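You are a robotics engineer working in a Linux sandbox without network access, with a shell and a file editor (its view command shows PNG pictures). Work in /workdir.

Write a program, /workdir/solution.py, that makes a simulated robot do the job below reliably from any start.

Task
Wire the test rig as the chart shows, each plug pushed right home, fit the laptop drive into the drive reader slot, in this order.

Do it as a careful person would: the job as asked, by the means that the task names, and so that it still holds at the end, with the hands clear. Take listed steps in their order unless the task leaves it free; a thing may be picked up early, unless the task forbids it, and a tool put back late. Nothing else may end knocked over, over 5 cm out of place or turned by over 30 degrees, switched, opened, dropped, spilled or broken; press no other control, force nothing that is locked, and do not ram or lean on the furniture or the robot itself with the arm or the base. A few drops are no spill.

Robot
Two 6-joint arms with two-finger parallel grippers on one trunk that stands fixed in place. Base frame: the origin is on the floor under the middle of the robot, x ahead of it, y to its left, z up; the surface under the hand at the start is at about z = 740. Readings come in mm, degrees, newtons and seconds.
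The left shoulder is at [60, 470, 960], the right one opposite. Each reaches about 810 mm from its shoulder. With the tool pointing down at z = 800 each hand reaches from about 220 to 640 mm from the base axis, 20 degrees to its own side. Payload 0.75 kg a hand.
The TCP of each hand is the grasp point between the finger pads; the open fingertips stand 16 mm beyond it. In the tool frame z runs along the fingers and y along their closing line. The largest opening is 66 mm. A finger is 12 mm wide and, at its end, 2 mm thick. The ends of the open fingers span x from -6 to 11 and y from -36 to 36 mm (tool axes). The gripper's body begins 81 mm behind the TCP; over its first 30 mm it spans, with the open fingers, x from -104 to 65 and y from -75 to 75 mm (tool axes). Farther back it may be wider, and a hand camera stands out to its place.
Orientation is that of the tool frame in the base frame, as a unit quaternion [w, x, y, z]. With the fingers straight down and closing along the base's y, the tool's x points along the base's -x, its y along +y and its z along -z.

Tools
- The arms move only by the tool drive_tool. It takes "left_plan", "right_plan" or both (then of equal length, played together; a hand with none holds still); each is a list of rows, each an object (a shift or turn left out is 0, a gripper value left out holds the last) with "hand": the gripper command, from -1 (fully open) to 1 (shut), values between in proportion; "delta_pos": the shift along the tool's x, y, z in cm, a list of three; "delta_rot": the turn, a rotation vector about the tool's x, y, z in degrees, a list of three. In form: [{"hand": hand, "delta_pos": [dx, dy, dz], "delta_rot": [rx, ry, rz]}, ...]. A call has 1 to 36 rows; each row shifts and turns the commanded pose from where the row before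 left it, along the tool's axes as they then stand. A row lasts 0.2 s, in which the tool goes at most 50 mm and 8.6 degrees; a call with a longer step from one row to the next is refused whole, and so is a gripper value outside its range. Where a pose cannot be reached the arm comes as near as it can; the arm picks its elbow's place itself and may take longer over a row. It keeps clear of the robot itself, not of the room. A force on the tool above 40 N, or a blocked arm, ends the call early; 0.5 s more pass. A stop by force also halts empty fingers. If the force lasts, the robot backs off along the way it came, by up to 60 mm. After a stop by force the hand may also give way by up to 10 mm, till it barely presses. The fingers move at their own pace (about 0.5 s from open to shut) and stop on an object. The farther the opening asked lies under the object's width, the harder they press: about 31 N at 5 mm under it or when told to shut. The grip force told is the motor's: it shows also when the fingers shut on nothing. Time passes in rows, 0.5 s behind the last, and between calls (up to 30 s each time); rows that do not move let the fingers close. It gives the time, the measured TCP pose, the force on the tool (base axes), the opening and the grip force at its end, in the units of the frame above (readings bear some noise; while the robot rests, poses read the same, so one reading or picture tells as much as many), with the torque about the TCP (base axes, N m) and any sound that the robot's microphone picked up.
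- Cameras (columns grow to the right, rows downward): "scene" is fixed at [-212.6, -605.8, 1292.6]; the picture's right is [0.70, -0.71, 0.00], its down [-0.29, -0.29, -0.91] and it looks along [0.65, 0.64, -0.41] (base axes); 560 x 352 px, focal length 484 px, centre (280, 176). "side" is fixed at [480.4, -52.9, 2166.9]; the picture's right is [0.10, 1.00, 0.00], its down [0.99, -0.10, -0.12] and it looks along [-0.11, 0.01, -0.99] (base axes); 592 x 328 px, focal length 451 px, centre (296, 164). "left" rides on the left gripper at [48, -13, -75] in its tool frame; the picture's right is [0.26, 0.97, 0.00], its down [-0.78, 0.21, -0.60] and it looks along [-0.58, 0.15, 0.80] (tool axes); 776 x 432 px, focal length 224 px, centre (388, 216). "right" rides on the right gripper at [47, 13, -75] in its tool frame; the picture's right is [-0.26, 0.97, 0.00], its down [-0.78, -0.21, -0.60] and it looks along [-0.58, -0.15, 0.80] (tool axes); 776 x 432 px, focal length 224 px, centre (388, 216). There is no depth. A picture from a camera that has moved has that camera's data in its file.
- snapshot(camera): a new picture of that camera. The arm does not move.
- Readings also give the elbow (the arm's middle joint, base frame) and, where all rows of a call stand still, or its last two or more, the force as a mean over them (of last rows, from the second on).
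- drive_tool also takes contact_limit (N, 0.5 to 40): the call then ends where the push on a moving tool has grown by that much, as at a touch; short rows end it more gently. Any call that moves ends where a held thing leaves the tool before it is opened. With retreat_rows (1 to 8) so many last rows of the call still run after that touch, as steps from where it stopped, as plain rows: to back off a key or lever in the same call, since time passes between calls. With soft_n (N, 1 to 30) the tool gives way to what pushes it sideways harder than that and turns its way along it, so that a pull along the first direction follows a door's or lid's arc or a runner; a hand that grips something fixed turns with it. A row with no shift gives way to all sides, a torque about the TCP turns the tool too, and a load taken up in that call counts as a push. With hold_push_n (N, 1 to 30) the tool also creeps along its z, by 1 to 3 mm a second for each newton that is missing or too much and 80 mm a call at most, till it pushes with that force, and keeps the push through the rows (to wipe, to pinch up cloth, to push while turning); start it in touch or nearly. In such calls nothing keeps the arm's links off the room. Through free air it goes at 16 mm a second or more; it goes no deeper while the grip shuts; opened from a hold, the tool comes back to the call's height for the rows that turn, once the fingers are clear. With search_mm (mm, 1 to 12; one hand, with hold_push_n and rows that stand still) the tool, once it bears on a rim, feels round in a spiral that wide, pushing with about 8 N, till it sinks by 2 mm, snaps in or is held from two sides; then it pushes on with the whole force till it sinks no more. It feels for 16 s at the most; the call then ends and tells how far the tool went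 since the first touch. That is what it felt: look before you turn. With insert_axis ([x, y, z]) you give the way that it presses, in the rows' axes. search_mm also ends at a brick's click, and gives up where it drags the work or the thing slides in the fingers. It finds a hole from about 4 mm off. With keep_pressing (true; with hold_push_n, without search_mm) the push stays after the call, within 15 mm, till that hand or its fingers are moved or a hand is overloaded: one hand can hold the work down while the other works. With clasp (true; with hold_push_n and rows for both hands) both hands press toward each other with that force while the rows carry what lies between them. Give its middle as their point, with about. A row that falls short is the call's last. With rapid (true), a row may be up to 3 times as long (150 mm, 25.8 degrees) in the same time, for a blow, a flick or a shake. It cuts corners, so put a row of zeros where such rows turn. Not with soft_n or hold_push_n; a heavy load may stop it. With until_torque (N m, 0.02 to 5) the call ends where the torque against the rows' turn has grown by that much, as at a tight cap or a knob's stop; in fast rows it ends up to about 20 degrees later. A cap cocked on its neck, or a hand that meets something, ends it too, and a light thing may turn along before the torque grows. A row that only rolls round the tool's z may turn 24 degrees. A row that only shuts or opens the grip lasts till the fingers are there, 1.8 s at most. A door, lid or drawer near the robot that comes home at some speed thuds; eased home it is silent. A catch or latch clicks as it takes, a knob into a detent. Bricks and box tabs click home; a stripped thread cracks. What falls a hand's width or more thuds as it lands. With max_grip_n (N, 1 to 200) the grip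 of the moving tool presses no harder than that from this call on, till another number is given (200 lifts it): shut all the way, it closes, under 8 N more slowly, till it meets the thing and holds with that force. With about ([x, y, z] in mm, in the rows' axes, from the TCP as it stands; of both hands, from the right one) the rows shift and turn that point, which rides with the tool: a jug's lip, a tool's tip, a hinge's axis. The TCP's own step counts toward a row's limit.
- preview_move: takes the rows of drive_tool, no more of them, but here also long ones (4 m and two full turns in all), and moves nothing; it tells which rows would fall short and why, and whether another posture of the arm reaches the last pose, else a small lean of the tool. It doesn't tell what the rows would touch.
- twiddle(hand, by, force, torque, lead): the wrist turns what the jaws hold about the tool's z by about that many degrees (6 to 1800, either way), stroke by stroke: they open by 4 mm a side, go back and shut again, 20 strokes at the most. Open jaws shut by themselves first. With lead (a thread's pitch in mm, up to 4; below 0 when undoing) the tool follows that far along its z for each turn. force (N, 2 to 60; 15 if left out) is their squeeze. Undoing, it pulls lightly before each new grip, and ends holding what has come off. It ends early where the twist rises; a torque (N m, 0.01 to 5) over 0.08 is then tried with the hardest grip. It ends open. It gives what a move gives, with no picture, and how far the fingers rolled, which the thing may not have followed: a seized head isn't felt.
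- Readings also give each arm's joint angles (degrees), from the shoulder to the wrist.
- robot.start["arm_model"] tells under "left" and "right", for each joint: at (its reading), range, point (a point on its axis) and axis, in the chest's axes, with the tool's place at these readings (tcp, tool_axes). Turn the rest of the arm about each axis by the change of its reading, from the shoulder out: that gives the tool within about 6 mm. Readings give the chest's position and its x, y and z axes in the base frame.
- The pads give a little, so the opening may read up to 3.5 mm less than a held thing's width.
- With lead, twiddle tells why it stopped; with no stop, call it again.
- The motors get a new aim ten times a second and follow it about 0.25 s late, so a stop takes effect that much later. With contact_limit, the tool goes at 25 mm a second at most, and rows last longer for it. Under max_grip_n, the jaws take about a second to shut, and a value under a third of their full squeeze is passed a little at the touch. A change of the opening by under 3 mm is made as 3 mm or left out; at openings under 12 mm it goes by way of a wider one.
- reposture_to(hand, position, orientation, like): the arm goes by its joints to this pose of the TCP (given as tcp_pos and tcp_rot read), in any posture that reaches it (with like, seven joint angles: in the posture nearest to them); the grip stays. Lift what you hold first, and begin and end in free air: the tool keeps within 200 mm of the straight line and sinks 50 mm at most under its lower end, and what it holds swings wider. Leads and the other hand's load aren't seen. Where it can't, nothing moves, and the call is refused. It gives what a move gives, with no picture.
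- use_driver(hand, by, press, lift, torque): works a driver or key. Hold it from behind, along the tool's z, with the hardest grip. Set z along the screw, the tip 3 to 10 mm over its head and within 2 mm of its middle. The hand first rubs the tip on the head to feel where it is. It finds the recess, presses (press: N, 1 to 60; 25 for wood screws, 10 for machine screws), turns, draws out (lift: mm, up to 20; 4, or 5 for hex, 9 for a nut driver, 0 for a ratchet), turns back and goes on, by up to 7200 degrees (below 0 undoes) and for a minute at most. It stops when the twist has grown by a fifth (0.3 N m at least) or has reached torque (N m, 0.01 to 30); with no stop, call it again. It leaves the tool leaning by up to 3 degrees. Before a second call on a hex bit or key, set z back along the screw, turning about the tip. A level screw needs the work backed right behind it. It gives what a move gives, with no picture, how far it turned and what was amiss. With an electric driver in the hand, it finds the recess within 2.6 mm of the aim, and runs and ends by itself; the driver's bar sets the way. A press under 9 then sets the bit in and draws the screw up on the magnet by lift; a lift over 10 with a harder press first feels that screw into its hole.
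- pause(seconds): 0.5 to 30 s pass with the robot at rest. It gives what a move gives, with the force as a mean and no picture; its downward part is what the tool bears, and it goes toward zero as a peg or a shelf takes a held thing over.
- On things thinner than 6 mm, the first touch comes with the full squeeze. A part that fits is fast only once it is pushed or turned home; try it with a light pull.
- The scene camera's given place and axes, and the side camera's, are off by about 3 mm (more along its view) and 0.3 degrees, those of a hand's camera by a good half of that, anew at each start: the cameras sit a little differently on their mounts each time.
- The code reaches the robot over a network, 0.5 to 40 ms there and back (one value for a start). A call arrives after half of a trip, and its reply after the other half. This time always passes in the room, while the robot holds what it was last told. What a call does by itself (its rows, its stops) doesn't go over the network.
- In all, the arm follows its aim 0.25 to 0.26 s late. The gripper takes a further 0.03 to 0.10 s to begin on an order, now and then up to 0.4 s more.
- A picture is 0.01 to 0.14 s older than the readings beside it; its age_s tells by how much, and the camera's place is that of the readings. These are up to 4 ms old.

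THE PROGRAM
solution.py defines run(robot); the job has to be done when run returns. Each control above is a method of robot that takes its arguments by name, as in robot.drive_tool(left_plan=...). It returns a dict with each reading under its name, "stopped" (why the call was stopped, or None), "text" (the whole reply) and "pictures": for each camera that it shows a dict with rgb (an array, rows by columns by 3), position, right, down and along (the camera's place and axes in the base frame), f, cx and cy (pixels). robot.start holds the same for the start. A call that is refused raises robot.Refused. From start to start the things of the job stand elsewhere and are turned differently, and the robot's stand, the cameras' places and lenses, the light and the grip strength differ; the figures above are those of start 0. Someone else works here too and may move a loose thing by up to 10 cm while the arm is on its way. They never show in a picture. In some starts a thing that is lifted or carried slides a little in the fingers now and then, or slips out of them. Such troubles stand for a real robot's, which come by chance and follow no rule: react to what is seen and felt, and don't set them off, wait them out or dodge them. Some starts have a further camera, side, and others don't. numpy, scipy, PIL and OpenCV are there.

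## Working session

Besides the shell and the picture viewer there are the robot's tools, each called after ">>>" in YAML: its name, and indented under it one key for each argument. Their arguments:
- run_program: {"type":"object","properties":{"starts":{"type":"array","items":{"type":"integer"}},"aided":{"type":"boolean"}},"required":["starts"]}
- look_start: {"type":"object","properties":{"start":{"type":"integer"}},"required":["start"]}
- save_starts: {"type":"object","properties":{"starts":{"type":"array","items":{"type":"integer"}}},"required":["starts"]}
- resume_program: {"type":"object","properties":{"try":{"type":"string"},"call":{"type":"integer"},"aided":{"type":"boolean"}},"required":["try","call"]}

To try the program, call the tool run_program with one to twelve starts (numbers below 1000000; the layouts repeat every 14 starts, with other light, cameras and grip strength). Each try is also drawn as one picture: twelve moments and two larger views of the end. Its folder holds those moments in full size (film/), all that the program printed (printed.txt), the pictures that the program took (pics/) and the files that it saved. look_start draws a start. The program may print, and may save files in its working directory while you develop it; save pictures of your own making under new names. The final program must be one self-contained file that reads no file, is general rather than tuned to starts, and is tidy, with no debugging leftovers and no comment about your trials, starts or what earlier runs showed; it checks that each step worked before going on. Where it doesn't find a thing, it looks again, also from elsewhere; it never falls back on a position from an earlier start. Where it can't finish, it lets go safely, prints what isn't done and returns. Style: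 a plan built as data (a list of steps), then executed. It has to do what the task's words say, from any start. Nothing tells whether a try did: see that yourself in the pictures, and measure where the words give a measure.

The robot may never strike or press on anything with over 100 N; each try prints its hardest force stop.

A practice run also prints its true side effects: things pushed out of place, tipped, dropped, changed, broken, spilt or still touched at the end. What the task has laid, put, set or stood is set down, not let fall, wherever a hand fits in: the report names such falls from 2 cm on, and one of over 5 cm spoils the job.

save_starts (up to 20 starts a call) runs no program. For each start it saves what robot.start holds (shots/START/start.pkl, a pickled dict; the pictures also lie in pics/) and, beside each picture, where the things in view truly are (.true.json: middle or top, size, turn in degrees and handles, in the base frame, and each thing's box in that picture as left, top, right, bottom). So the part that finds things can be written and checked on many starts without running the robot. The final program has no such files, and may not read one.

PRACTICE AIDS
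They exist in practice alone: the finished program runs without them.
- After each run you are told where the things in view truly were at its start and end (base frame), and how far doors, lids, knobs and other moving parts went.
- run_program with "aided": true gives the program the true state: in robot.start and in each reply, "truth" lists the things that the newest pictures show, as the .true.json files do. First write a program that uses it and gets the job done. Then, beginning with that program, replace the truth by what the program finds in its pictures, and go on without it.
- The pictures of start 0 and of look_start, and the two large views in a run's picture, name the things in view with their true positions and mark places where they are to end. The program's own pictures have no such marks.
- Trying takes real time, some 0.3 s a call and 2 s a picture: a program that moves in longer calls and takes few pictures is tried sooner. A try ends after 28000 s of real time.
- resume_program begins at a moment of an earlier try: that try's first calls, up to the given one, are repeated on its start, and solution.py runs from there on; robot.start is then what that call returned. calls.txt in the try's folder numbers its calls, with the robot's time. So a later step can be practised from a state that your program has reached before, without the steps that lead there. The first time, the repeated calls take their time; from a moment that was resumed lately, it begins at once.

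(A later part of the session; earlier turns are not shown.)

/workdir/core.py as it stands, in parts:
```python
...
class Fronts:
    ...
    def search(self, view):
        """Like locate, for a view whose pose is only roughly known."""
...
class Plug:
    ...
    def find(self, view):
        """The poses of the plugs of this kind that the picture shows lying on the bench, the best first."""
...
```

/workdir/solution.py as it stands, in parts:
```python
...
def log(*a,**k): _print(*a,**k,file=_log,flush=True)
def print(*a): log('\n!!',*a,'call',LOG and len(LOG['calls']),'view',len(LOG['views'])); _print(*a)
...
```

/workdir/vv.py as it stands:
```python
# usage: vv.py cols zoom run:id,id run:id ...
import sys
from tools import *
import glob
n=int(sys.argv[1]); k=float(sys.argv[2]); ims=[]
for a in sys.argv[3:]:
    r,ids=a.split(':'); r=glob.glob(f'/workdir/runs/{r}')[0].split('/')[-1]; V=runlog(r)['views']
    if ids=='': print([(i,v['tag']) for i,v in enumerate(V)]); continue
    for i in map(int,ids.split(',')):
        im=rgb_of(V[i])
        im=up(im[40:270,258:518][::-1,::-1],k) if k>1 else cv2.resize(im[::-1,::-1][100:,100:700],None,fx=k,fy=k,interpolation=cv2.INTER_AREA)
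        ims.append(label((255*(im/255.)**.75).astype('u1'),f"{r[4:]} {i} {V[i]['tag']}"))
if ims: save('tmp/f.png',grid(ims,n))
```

```bash
cd /workdir && sed 's/, /,/g' runs/021_start24/log.txt | grep -v '^check' | grep -v '^  at' | grep -v '^$' | cut -c1-200 | head -80
```

```text
survey {'black440': [-14.0,456.0,-19],'black264': [-44.0,370.0,-19],'red329': [-75.0,240.0,7],'red222': [-203.0,47.0,90],'blue138': [-10.0,196.0,-3],'blue0': [-16.0,104.0,-3],'green96': [-107.0,42.0,-
== green -96 [-121.6,-48.0] -9 t=59 hazard [0.0,0.9] view 13
 grasp right cost -0.2 [-16.1,0.0,12.5] 25 48
 above [-0.7,0.4,0.1,0.5,-0.2,0.2] 1.00
 near [-0.3,0.3,-0.5,-0.6,0.5,-0.3] 0.95
 down [0.6,-0.6,-0.3,0.2,-0.2,0.3] grip 13.9  hold 0.75 [-0.6,-0.2,-0.0,-0.0,1.2,-1.3] 
 draw out 40
  hold 0.79 [0.3,-0.1,-0.1,-0.3,-0.3,-0.0]   hold 0.76 [-0.5,0.1,0.3,-0.2,0.5,0.0] 
== blue 0 [-15.9,103.8] -3 t=107 hazard [0.0,1.0] view 19
 grasp right cost -0.1 [-16.1,0.0,14.0] 25 48
 above [-0.5,-0.0,0.3,0.8,-0.8,-0.1] 1.00
 near [-0.4,-0.2,0.2,-0.9,-0.3,-0.3] 1.00
 down [0.3,-0.3,0.1,-0.6,0.5,0.4] grip 14.9  hold 0.97 [0.1,-0.4,0.0,0.2,-0.8,-1.2] 
 draw out -30
  hold 0.97 [0.3,-0.0,-0.2,0.1,0.2,0.0]   hold 0.95 [-0.3,0.0,0.3,0.2,-0.2,-0.0] 
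== green 96 [-99.8,44.1] 48 t=153 hazard [0.3,1.5] view 25
 grasp right cost 0.0 [-16.1,0.0,12.5] 25 48
 above [-0.8,-0.1,0.2,-1.1,0.3,0.2] 0.84
 near [-1.2,0.0,0.4,-0.6,-0.4,0.5] 0.85
 down [-0.8,-0.4,0.3,-0.1,0.2,-0.3] grip 13.9  hold 0.54 [3.6,0.1,-2.7,-0.1,16.4,-0.3]  SLID
 draw out 40
!! Trouble with plug 3 of 8: a plug has slid too far in the fingers call 105 view 29
== red 222 [-74.9,240.8] 8 t=193 hazard [0.0,2.1] view 29
 grasp left cost 0.1 [-16.1,0.0,13.2] 25 48
 above [-0.1,-0.4,0.4,-0.7,1.0,-0.2] 1.00
 near [-1.0,-0.6,1.0,-0.8,0.8,-0.1] 1.00
 down [0.8,-0.2,0.4,0.4,0.0,-0.3] grip 10.6  hold 0.82 [0.4,-0.3,0.5,0.1,0.3,-0.3] 
 draw out 40
  hold 0.80 [1.9,0.4,-0.6,-0.0,-2.8,0.1]  SLID  hold 0.82 [0.2,-0.1,-0.1,-0.0,-0.4,-0.3]   hold 0.82 [-0.6,0.1,0.4,-0.1,0.5,0.4] 
== black 264 [-43.7,369.5] -19 t=242 hazard [0.0,2.1] view 36
 grasp left cost 0.0 [-16.1,0.0,13.5] 25 48
 above [-0.3,0.0,0.3,0.0,0.0,0.0] 1.00
 near [-0.1,-0.0,0.0,0.8,-0.0,0.2] 1.00
 down [-0.6,0.7,0.2,-0.1,-0.0,-0.1] grip 18.9  hold 0.96 [-0.2,0.1,0.6,0.0,0.1,1.2] 
  hold 1.00 [0.1,0.1,-0.1,0.3,0.2,0.2]   hold 0.96 [0.4,0.2,-0.2,0.3,-0.5,0.2] 
== red 329 [-83.6,336.2] 30 t=289 hazard [0.0,2.1] view 42
 grasp left cost -0.0 [-16.1,0.0,13.2] 25 48
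 above [-0.5,-0.3,0.6,-0.9,0.8,0.0] 1.00
 near [-1.5,-0.4,1.2,-0.1,2.2,0.3] 1.00
 down [-0.3,0.4,-0.2,1.1,0.4,-0.1] grip 10.6  hold 0.78 [0.5,-0.2,-0.7,0.1,1.4,0.2] NL
 draw out 40
  hold 0.80 [2.0,0.3,-1.0,-0.0,-2.1,-0.2]  SLID  hold 0.80 [0.2,0.0,-0.1,-0.0,-0.3,-0.1]   hold 0.79 [-0.3,-0.0,0.2,-0.0,-0.1,-0.1] 
== black 440 [-63.9,402.8] 37 t=342 hazard [0.0,2.1] view 49
 grasp left cost -0.1 [-16.1,0.0,13.5] 25 48
 above [-0.8,-0.2,0.5,0.2,0.9,-0.0] 1.00
 near [0.1,0.0,-0.2,1.1,-0.3,0.1] 1.00
 down [1.1,1.1,-0.1,0.4,-0.1,-0.3] grip 18.7  hold 0.87 [0.7,0.3,-0.1,-0.2,0.5,0.4] 
  hold 0.95 [-0.6,-0.1,0.4,0.1,1.1,0.4]   hold 0.94 [0.3,0.0,-0.2,-0.0,-0.3,-0.0] 
== green 96 [-65.3,103.4] 38 t=392 hazard [0.0,2.0] view 55
 grasp right cost 0.0 [-21.1,0.0,12.5] 25 48
 above [-2.5,0.2,1.0,2.1,12.5,-4.4] 1.00
 near [-2.2,0.2,0.4,0.3,12.7,-4.5] 0.97
 down [0.8,-0.5,0.5,-0.4,0.9,-0.1] grip 13.9  hold 0.60 [4.1,-0.1,-2.1,-0.1,8.5,0.3]  SLID
 draw out 40
  hold 0.58 [-2.3,-0.1,-0.8,-0.1,-0.1,0.4]  SLID  hold 0.63 [-0.7,0.2,0.3,0.3,0.4,-0.3]   hold 0.63 [-2.0,0.6,-16.4,-0.1,60.5,-0.6]  SLID
!! Trouble with plug 7 of 8: a plug has slid too far in the fingers call 263 view 62
== green 96 [-7.2,-39.4] -60 t=441 hazard [2.5,4.4] view 64
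 grasp right cost 13.9 [-15.8,0.0,12.5] 35 48
 above [0.1,-0.8,-0.1,1.8,1.8,3.6] 0.53
!! Trouble with plug 7 of 8: a green plug is not where it was call 277 view 66
== green 96 [-7.2,-39.4] -60 t=452 hazard [2.5,4.4] view 66
 grasp right cost 14.0 [-18.8,0.0,12.5] 35 48
 above [0.3,-1.2,-0.4,1.0,1.7,3.9] 0.50
!! Trouble with plug 7 of 8: a green plug is not where it was call 283 view 68
== green 96 [-7.1,-39.5] -60 t=465 hazard [2.5,4.4] view 68
 grasp right cost 12.8 [-18.8,0.0,12.5] 35 48
 above [-0.2,-1.0,-0.2,1.2,1.9,4.2] 0.53
!! Trouble with plug 7 of 8: a green plug is not where it was call 289 view 70
== green 96 [-6.9,-39.2] -60 t=476 hazard [2.5,4.4] view 70
 grasp right cost 13.8 [-18.8,0.0,12.5] 35 48
 above [0.0,-1.3,-0.1,1.5,1.7,3.5] 0.53
!! Trouble with plug 8 of 8: a green plug is not where it was call 295 view 72
== green 96 [-7.0,-39.3] -60 t=488 hazard [2.5,4.4] view 72
 grasp right cost 13.7 [-18.8,0.0,12.5] 35 48
 above [-0.4,-1.3,-0.2,0.3,6.1,2.7] 0.56
!! Trouble with plug 8 of 8: a green plug is not where it was call 301 view 74
== green 96 [-7.3,-39.4] -61 t=499 hazard [2.5,4.4] view 74
 grasp right cost 14.1 [-18.8,0.0,12.5] 35 48
 above [0.0,-1.0,-0.2,1.5,1.7,4.5] 0.52
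!! Trouble with plug 8 of 8: a green plug is not where it was call 307 view 76
```

```bash
cd /workdir && python vv.py 3 2 021_start24:26,27,28,56,57,58,59,60,61 && cp tmp/f.png tmp/f1.png && python vv.py 2 1 021_start24:9,10,25,55,62,63,64,65
```

```text
(no output)
```

View /workdir/tmp/f1.png

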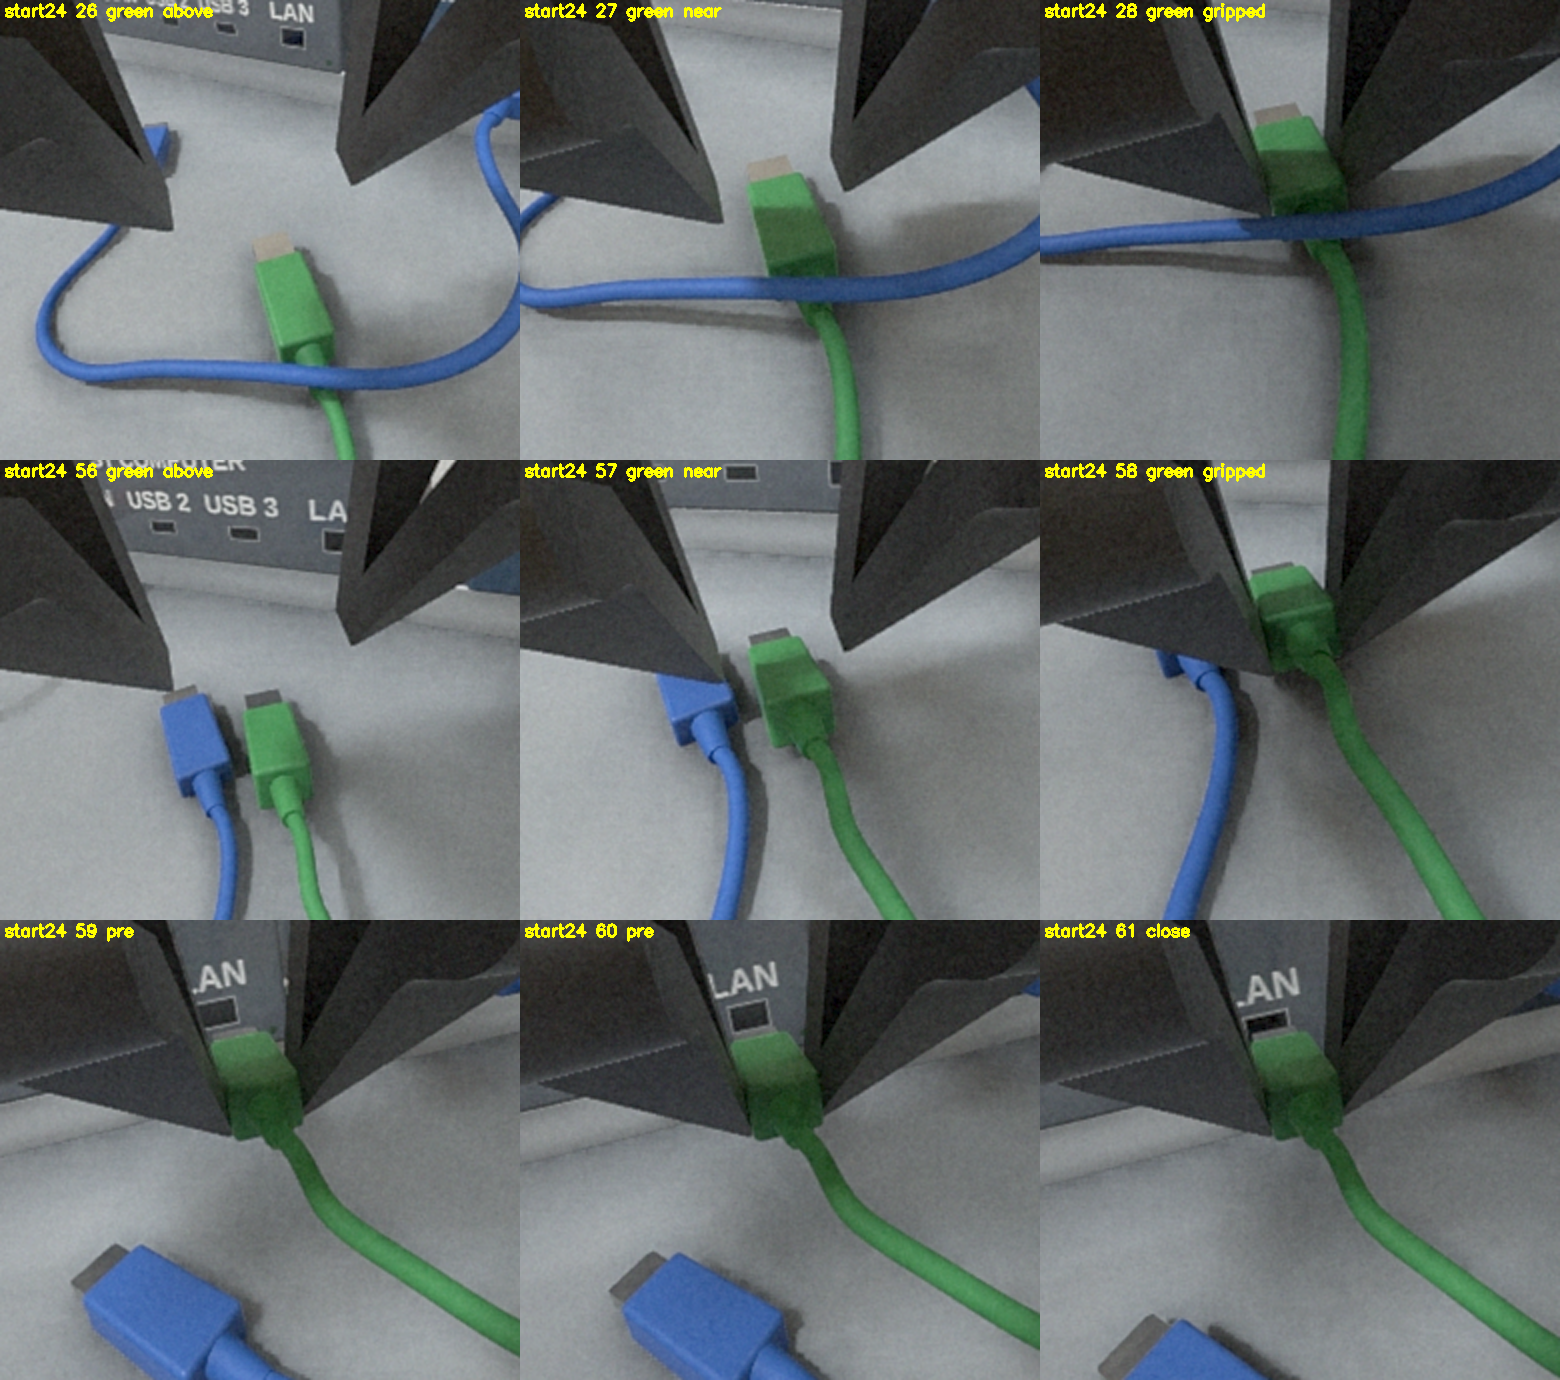

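View /workdir/tmp/f.png

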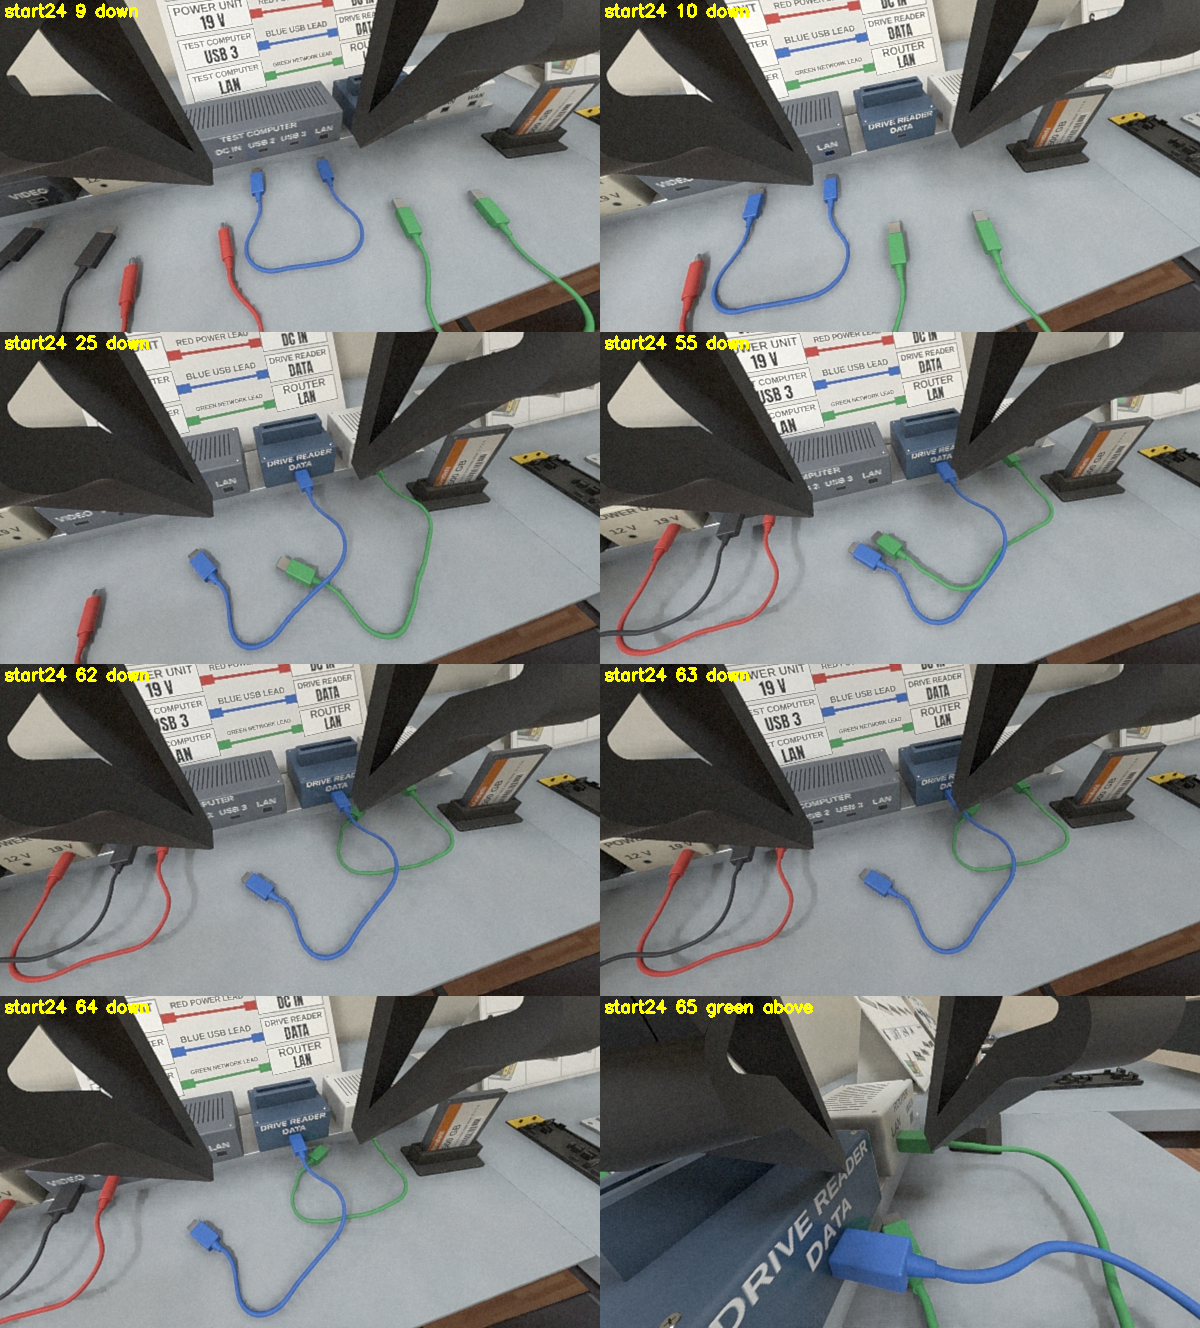

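```bash
cd /workdir && cat > sm.py <<'E'
# condensed logs: only the attempts in which something was unusual
import sys,re,glob
for f in sorted(sum((glob.glob(f'/workdir/runs/{a}*/log.txt') for a in sys.argv[1:] if a!='-a'),[])):
    t=open(f).read().replace(', ',',')
    head,*parts=re.split(r'\n(?===)',t)
    order=[]; out=[]
    for p in parts:
        m=re.match(r'== (\w+) (\S+)',p); order.append(m.group(1)[:3]+m.group(2))
        keep=[]
        for l in p.split('\n'):
            if l.startswith('  at'):
                pts=re.findall(r' (\d+) \[([-\d.]+),([-\d.]+),([-\d.]+)\] (\d+)',l)
                mm=re.search(r'> (\[.*?\])',l)
                l=(l[:l.index('>')] if '>' in l else l)+(mm.group(1) if mm else '')+' '+' '.join(f'{p[1]}/{p[4]}' for p in pts)+(' snap' if 'snap' in l else ' NOSNAP')+(' STOP' if 'STOP' in l else '')
            if l.startswith('check') and float(l.split()[-2])>.6: continue
            if l.strip(): keep.append(l)
        main=[l for l in keep if not l.startswith(('check',' wide',' in slot',' drive',' held',' grip',' [','wired'))]
        odd=any(w in p for w in ('!!','NOSNAP','STOP',' drag',' landed','reseat')) or any('NOSNAP' in l for l in keep) or '-a' in sys.argv
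        if odd: out+=main
        out+=[l for l in keep if l.startswith(('check',' wide'))]
    dr=t[t.find('\n in slot'):] if '\n in slot' in t else ''
    print('#####',f.split('/')[-2],' '.join(order),'| drive grips',dr.count(' grip'),'lowerings',dr.count('\n [')+dr.count(' [0')*0,re.findall(r'in slot (\S+ \S+)',dr)[-1:],re.findall(r'wired.*',t))
    for l in out: print(l[:330])
E
python sm.py 021_start19 021_start29 021_start40 021_start26 021_start20
```

```text
##### 021_start19 gre-96 blu0 gre96 red222 bla264 bla264 red329 bla440 gre96 blu138 | drive grips 1 lowerings 1 ['[0.3,-0.8,1.9,-0.0,-0.1,1.4] 1.00'] ['wired 8 t 656.6']
== green 96 [-105.6,47.4] 51 t=155 hazard [0.2,0.4] view 26
 grasp right cost -0.0 [-16.1,0.0,12.5] 25 48
 above [-0.8,0.2,0.4,-0.5,0.1,0.1] 0.88
 near [-1.4,0.7,0.6,0.4,0.4,0.7] 0.79
 down [0.4,1.1,0.1,-0.3,0.5,-0.2] grip 13.9  hold 0.54 [3.7,0.1,-2.6,-0.0,19.2,-0.2]  SLID
 draw out 40
!! Trouble with plug 3 of 8: a plug has slid too far in the fingers call 107 view 30
== black 264 [-14.9,355.1] 9 t=247 hazard [0.0,0.9] view 36
 grasp left cost 0.0 [-16.1,0.0,13.5] 25 48
 above [-1.0,-0.1,0.8,-0.2,0.2,0.3] 1.00
 near [-0.1,0.4,-0.0,2.0,-0.8,0.7] 0.99
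 down [-0.5,-0.2,-0.4,0.7,0.6,-0.4] grip 18.8  hold 0.94 [0.4,0.2,0.2,-0.3,-0.5,0.2] 
!! Trouble with plug 4 of 8: it slipped out of the fingers call 161 view 40
== red 329 [-94.6,364.4] 51 t=320 hazard [0.0,0.9] view 46
 grasp left cost -0.0 [-16.1,0.0,13.2] 25 48
 above [-1.1,-0.2,0.9,-1.3,3.0,-0.9] 1.00
 near [-2.3,-0.4,1.7,-0.8,4.6,-0.7] 1.00
 down [0.6,-1.1,0.8,0.7,0.3,-0.1] grip 10.7  hold 0.76 [0.1,-0.1,-0.6,0.1,4.7,0.5]  SLID
 draw out 40
  hold 0.79 [1.4,-0.0,-0.1,0.0,-3.3,-0.7]  SLID  hold 0.82 [0.0,0.1,0.1,0.0,-0.6,-0.0]   hold 0.80 [-0.5,-0.2,0.3,-0.0,0.4,-0.0] 
  at [329.0,0.0] [-1.8,-0.0,-0.7] [-0.2,-0.6,-0.2] [0.9,0.6,0.9] 1.1/12 1.4/10 2.1/16 4.6/19 5.6/26 5.8/28 6.3/33 6.6/36 6.7/36 6.9/38 6.9/36 6.9/32 6.9/34 7.0/30 7.1/35 NOSNAP
  hold 0.74 [-0.2,0.0,-1.8,0.0,4.3,-0.1]  SLID  hold 0.81 [0.9,0.1,-0.5,-0.0,-0.9,-0.1]   hold 0.80 [-0.4,-0.1,0.3,-0.0,0.1,-0.0] 
  at [329.0,0.0] [-1.3,-0.8,0.7] [-0.4,-1.2,-0.5] [1.5,-0.4,0.3] 3.3/13 5.0/13 5.6/21 7.0/27 11.2/26 snap
##### 021_start20 gre-96 blu0 gre96 red329 bla264 red222 bla440 blu138 | drive grips 2 lowerings 2 ['[0.1,-2.0,1.8,0.1,-0.1,0.5] 1.00'] ['wired 8 t 641.7']
== green 96 [-86.9,47.4] 44 t=149 hazard [0.2,0.4] view 25
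 grasp right cost 0.0 [-16.1,0.0,12.5] 25 48
 above [-0.7,0.1,0.3,-1.1,-0.9,0.0] 0.95
 near [-1.2,0.6,0.7,0.5,-1.0,0.5] 0.83
 down [0.7,0.4,-0.0,-1.0,0.9,0.0] grip 13.8  hold 0.51 [1.8,-0.2,-1.1,0.2,-4.0,0.1]  SLID
 draw out 40
  hold 0.81 [-0.6,-0.2,0.1,-0.0,2.4,-0.5]   hold 0.75 [-0.5,-0.1,0.3,-0.2,0.8,-0.5] 
  at [96.0,0.0] [-3.0,0.5,0.8] [0.1,3.0,-1.2] [2.7,-0.4,-0.3] 4.5/17 7.0/19 7.8/30 8.0/33 8.2/38 8.3/6 NOSNAP STOP
  hold 0.77 [-0.5,-0.0,0.5,0.3,-0.3,-0.1]   hold 0.75 [-0.3,0.1,0.1,0.0,0.3,-0.0] 
  at [96.0,0.0] [-2.0,0.1,0.9] [0.9,-0.4,-0.0] [1.2,-0.5,-1.2] 3.0/15 4.9/20 7.0/22 8.7/27 9.5/29 10.0/37 11.0/34 14.0/33 snap
== red 222 [-10.2,169.4] -19 t=320 hazard [0.0,0.1] view 46
 grasp left cost 0.1 [-16.1,0.0,13.2] 25 48
 above [0.4,-0.1,-0.1,1.0,-0.2,-0.0] 1.00
 near [-0.6,-0.2,1.0,-0.1,-0.7,-0.1] 1.00
 down [1.1,-0.8,0.9,0.8,0.9,0.1] grip 10.9  hold 0.87 [0.4,-0.2,0.1,-0.0,-2.3,-0.7] 
 draw out -30
  hold 0.89 [1.8,0.2,-1.0,-0.0,-2.6,-0.4]  SLID  hold 0.86 [0.2,-0.0,-0.2,-0.1,-0.4,-0.1]   hold 0.86 [-1.0,0.0,0.8,-0.1,1.1,0.6] 
  at [222.0,0.0] [-2.4,-1.0,-0.1] [-0.3,1.0,0.4] [0.3,1.6,-1.4] 2.1/25 2.2/29 2.3/24 NOSNAP
  hold 0.88 [0.9,0.1,-0.5,-0.1,-1.8,-0.0]   hold 0.84 [-0.7,0.0,0.7,-0.0,0.4,0.4] 
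  at [222.0,0.0] [-1.1,-1.1,0.3] [-0.5,-1.6,0.1] [1.7,1.0,-0.5] 3.1/22 4.7/24 6.7/13 7.4/21 10.3/22 snap
##### 021_start26 gre96 blu0 gre-96 red222 blu138 red329 red222 bla264 bla440 | drive grips 1 lowerings 2 ['[-0.2,-2.4,1.9,-0.0,-0.1,-0.5] 1.00'] ['wired 8 t 782.2']
== red 222 [-66.6,240.5] -35 t=357 hazard [0.0,0.0] view 53
 grasp left cost 0.1 [-21.1,0.0,13.2] 25 48
 above [-0.3,-0.1,0.0,-0.8,7.0,2.5] 1.00
 near [-1.1,-0.3,0.7,-1.5,8.9,2.8] 1.00
 down [0.6,-1.2,0.5,0.7,0.5,0.2] grip 10.6  hold 0.57 [1.3,-0.1,-0.5,-0.0,6.1,-0.4]  SLID
 draw out 40
  hold 0.65 [2.6,0.5,-1.4,0.0,-5.0,-0.2]  SLID  hold 0.64 [1.4,0.2,-0.7,0.1,-2.0,-0.4]  SLID  hold 0.68 [0.5,0.0,-0.3,0.1,-0.4,-0.1]   hold 0.66 [-0.2,0.1,0.2,0.0,-0.2,0.2] 
  at [222.0,0.0] [-1.8,-0.6,-0.9] [-0.1,-0.8,-0.0] [1.6,0.5,-0.0] 5.8/21 6.0/8 6.0/29 6.1/26 6.2/20 6.2/34 6.2/36 6.2/34 6.1/22 6.2/38 6.2/36 6.0/2 NOSNAP STOP
  hold 0.68 [0.5,-0.0,-0.4,-0.0,-0.6,-0.2]   hold 0.66 [-0.6,0.1,0.4,-0.0,0.4,0.4] 
  at [222.0,0.0] [-2.4,-0.2,-0.1] [-0.5,-0.1,-0.2] [1.8,1.2,1.3] 6.1/6 6.1/26 6.2/31 6.2/32 6.3/37 6.2/35 6.2/39 5.7/12 NOSNAP STOP
  hold 0.66 [0.7,-0.1,-0.5,-0.0,-0.2,-0.5]   hold 0.66 [-0.1,0.1,0.1,0.0,-0.6,0.0] 
  at [222.0,-1.0] [-2.0,0.4,-0.8] [-0.0,-0.8,-0.4] [2.5,0.0,0.6] 6.5/20 6.7/28 6.8/25 6.8/24 6.8/37 6.9/37 6.6/12 NOSNAP STOP
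  hold 0.67 [-0.3,-0.2,-0.1,-0.0,1.3,-0.3]   hold 0.66 [-0.5,0.0,0.4,0.0,0.3,0.3] 
  at [223.0,0.0] [-2.2,-0.1,0.8] [-0.2,1.3,-0.1] [1.6,-0.2,0.7] 5.6/18 5.6/25 5.7/25 5.8/25 5.8/23 5.9/35 5.9/38 5.9/28 6.0/17 5.6/6 NOSNAP STOP
  hold 0.65 [0.5,0.0,-0.5,-0.0,0.1,0.0]   hold 0.66 [-0.8,0.0,0.4,0.0,0.7,0.4] 
  at [221.0,0.0] [-1.9,-0.0,-0.4] [-0.4,0.8,0.3] [1.4,0.0,0.6] 5.6/13 5.6/22 5.7/27 5.8/15 5.8/37 5.8/31 5.9/31 5.9/38 6.0/33 6.0/29 6.0/37 5.5/11 NOSNAP STOP
  hold 0.66 [0.2,-0.1,-0.9,0.0,1.6,-0.2]   hold 0.66 [-0.5,0.1,0.3,0.0,0.2,0.2] 
  at [222.0,1.0] [-1.1,-0.3,0.1] [-0.2,1.8,-0.2] [1.4,0.2,0.7] 5.2/12 5.4/25 5.4/25 5.5/32 5.5/27 5.5/35 5.7/34 6.0/38 6.0/22 5.1/12 NOSNAP STOP
  hold 0.70 [0.4,-0.0,-0.2,0.0,-2.2,0.1]   hold 0.69 [-0.6,0.1,0.2,-0.0,0.4,0.4] 
  at [222.0,0.0] [-2.9,0.2,0.5] [-0.3,-1.7,0.6] [2.0,-0.8,-1.1] 6.4/22 8.6/25 9.8/31 10.5/33 14.3/28 snap
##### 021_start29 blu138 red222 gre96 blu0 gre-96 red329 bla264 bla440 bla264 bla264 bla264 bla264 | drive grips 1 lowerings 1 ['[0.1,-1.7,1.5,0.1,-0.0,1.0] 1.00'] ['wired 8 t 716.5']
== black 264 [-90.5,248.9] -55 t=444 hazard [4.3,4.3] view 64
 grasp right cost 1.9 [-22.4,0.0,13.0] 15 48
 above [-2.7,-0.1,3.2,-6.5,10.0,2.9] 0.96
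 near [-2.4,-0.2,2.2,-7.1,9.3,3.0] 0.96
 landed [2.3,4.6,8.2,0.8,-0.6,-0.2]
 drag 22 [24.2,-14.0,0.0]
 landed [1.3,2.2,9.2,0.2,-0.9,0.5]
!! Trouble with plug 8 of 8: something lay in the way beside a black plug call 295 view 68
== black 264 [-84.4,246.7] -27 t=517 hazard [4.3,4.3] view 72
 grasp right cost 0.1 [-25.1,0.0,13.5] 25 48
 above [-2.0,0.0,1.0,-3.8,9.6,2.0] 1.00
 near [-1.7,0.1,0.7,-3.4,9.2,2.2] 0.96
 down [0.3,0.3,-0.5,0.4,-0.4,0.1] grip 19.2  hold 0.69 [1.6,-0.1,-0.9,-1.3,7.9,0.6]  SLID
  hold 0.66 [3.2,0.1,2.9,-0.4,-12.3,0.4]  SLID  hold 0.77 [-4.8,-0.1,-1.4,-1.4,12.8,-1.2]  SLID  hold 0.77 [1.5,-0.0,-0.6,-0.2,-0.9,0.2]  SLID  hold 0.67 [2.1,0.0,1.4,-0.0,-6.2,0.7]  SLID  hold 0.80 [-3.7,-0.0,-0.5,-0.2,7.4,-1.0]  SLID
!! Trouble with plug 8 of 8: a black plug does not sit still in the fingers call 340 view 81
##### 021_start40 gre96 blu0 gre-96 red222 red329 gre96 blu138 red222 bla264 bla440 | drive grips 5 lowerings 5 ['[0.1,-0.9,1.5,-0.0,-0.1,0.4] 1.00'] ['wired 8 t 834.6']
== green 96 [-53.3,1.2] -12 t=59 hazard [0.0,0.5] view 13
 grasp right cost 0.0 [-16.1,0.0,12.5] 25 48
 above [-0.5,0.0,0.2,0.2,-0.0,-0.2] 1.00
 near [-0.3,-0.0,0.1,-1.1,-0.5,-0.4] 0.97
 down [0.8,0.5,-0.3,-0.4,0.7,0.1] grip 14.0  hold 0.80 [0.5,0.2,0.4,-0.7,-1.5,0.9] 
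 draw out -30
  hold 0.94 [-1.3,-0.2,3.4,0.0,-29.9,-2.0]  SLID
!! Trouble with plug 1 of 8: a plug has slid too far in the fingers call 46 view 18
== black 440 [-108.3,422.7] 57 t=504 hazard [0.0,0.0] view 67
 grasp left cost -0.1 [-16.1,0.0,13.5] 25 48
 above [-1.6,-0.6,0.6,0.2,1.8,0.2] 1.00
 near [-0.3,-0.3,-0.4,1.8,-0.3,0.4] 1.00
 down [1.3,0.2,-0.1,1.1,0.7,-0.1] grip 19.0  hold 0.98 [0.6,0.6,0.1,-0.5,1.0,0.8] NL
  hold 0.93 [-0.3,0.1,0.1,0.0,0.6,0.6]   hold 0.91 [0.1,0.1,-0.1,0.0,-0.2,0.0] 
  at [440.0,0.0] [-2.3,-0.6,0.2] [-0.4,0.8,0.7] [1.4,-0.2,-0.7] 2.5/12 3.8/18 5.1/22 6.4/26 10.5/24 snap
!! Trouble with the fitting of the drive: the drive does not stay seated call 462 view 102
```

```bash
cd /workdir && wc -l src/* && cat build.py && ls && ls runs | tail -20
```

```text
  178 src/a_base.py
  164 src/b_rig.py
  275 src/c_arm.py
  129 src/d_plug.py
   37 src/e_drive.py
  673 src/f_job.py
   60 src/ink.txt
   32 src/x_dbg.txt
   40 src/y_dbg.txt
 1588 total
import glob,sys
s=''.join(open(f).read() for f in sorted(glob.glob('/workdir/src/[a-y]_*.py'))).replace('@INK@',open('/workdir/src/ink.txt').read())
open('/workdir/core.py','w').write(s)
if len(sys.argv)>1:
    t=(s+''.join(open(f).read() for f in sys.argv[1:])).rstrip()+'\n'
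    compile(t,'solution.py','exec'); open('/workdir/solution.py','w').write(t)
an1.py
an10.py
an11.py
an12.py
an13.py
an14.py
an15.py
an16.py
an17.py
an18.py
an19.py
an2.py
an20.py
an21.py
an22.py
an23.py
an24.py
an25.py
an26.py
an3.py
an4.py
an5.py
an6.py
an7.py
an8.py
an9.py
bm1.py
bm2.py
bm3.py
bm4.py
build.py
core.py
dat.py
e1.py
e2.py
e3.py
e4.py
e5.py
e6.py
explib.py
fing1.py
fing2.py
fing3.py
kin.py
log.txt
mkink.py
pics
runs
shots
sm.py
solution.py
src
start0
t1.py
tmp
tools.py
vv.py
019_start18
019_start19
019_start20
020_start19
020_start20
020_start21
020_start22
020_start23
020_start24
020_start25
020_start26
020_start27
021_start19
021_start20
021_start24
021_start26
021_start29
021_start33
021_start36
021_start40
```

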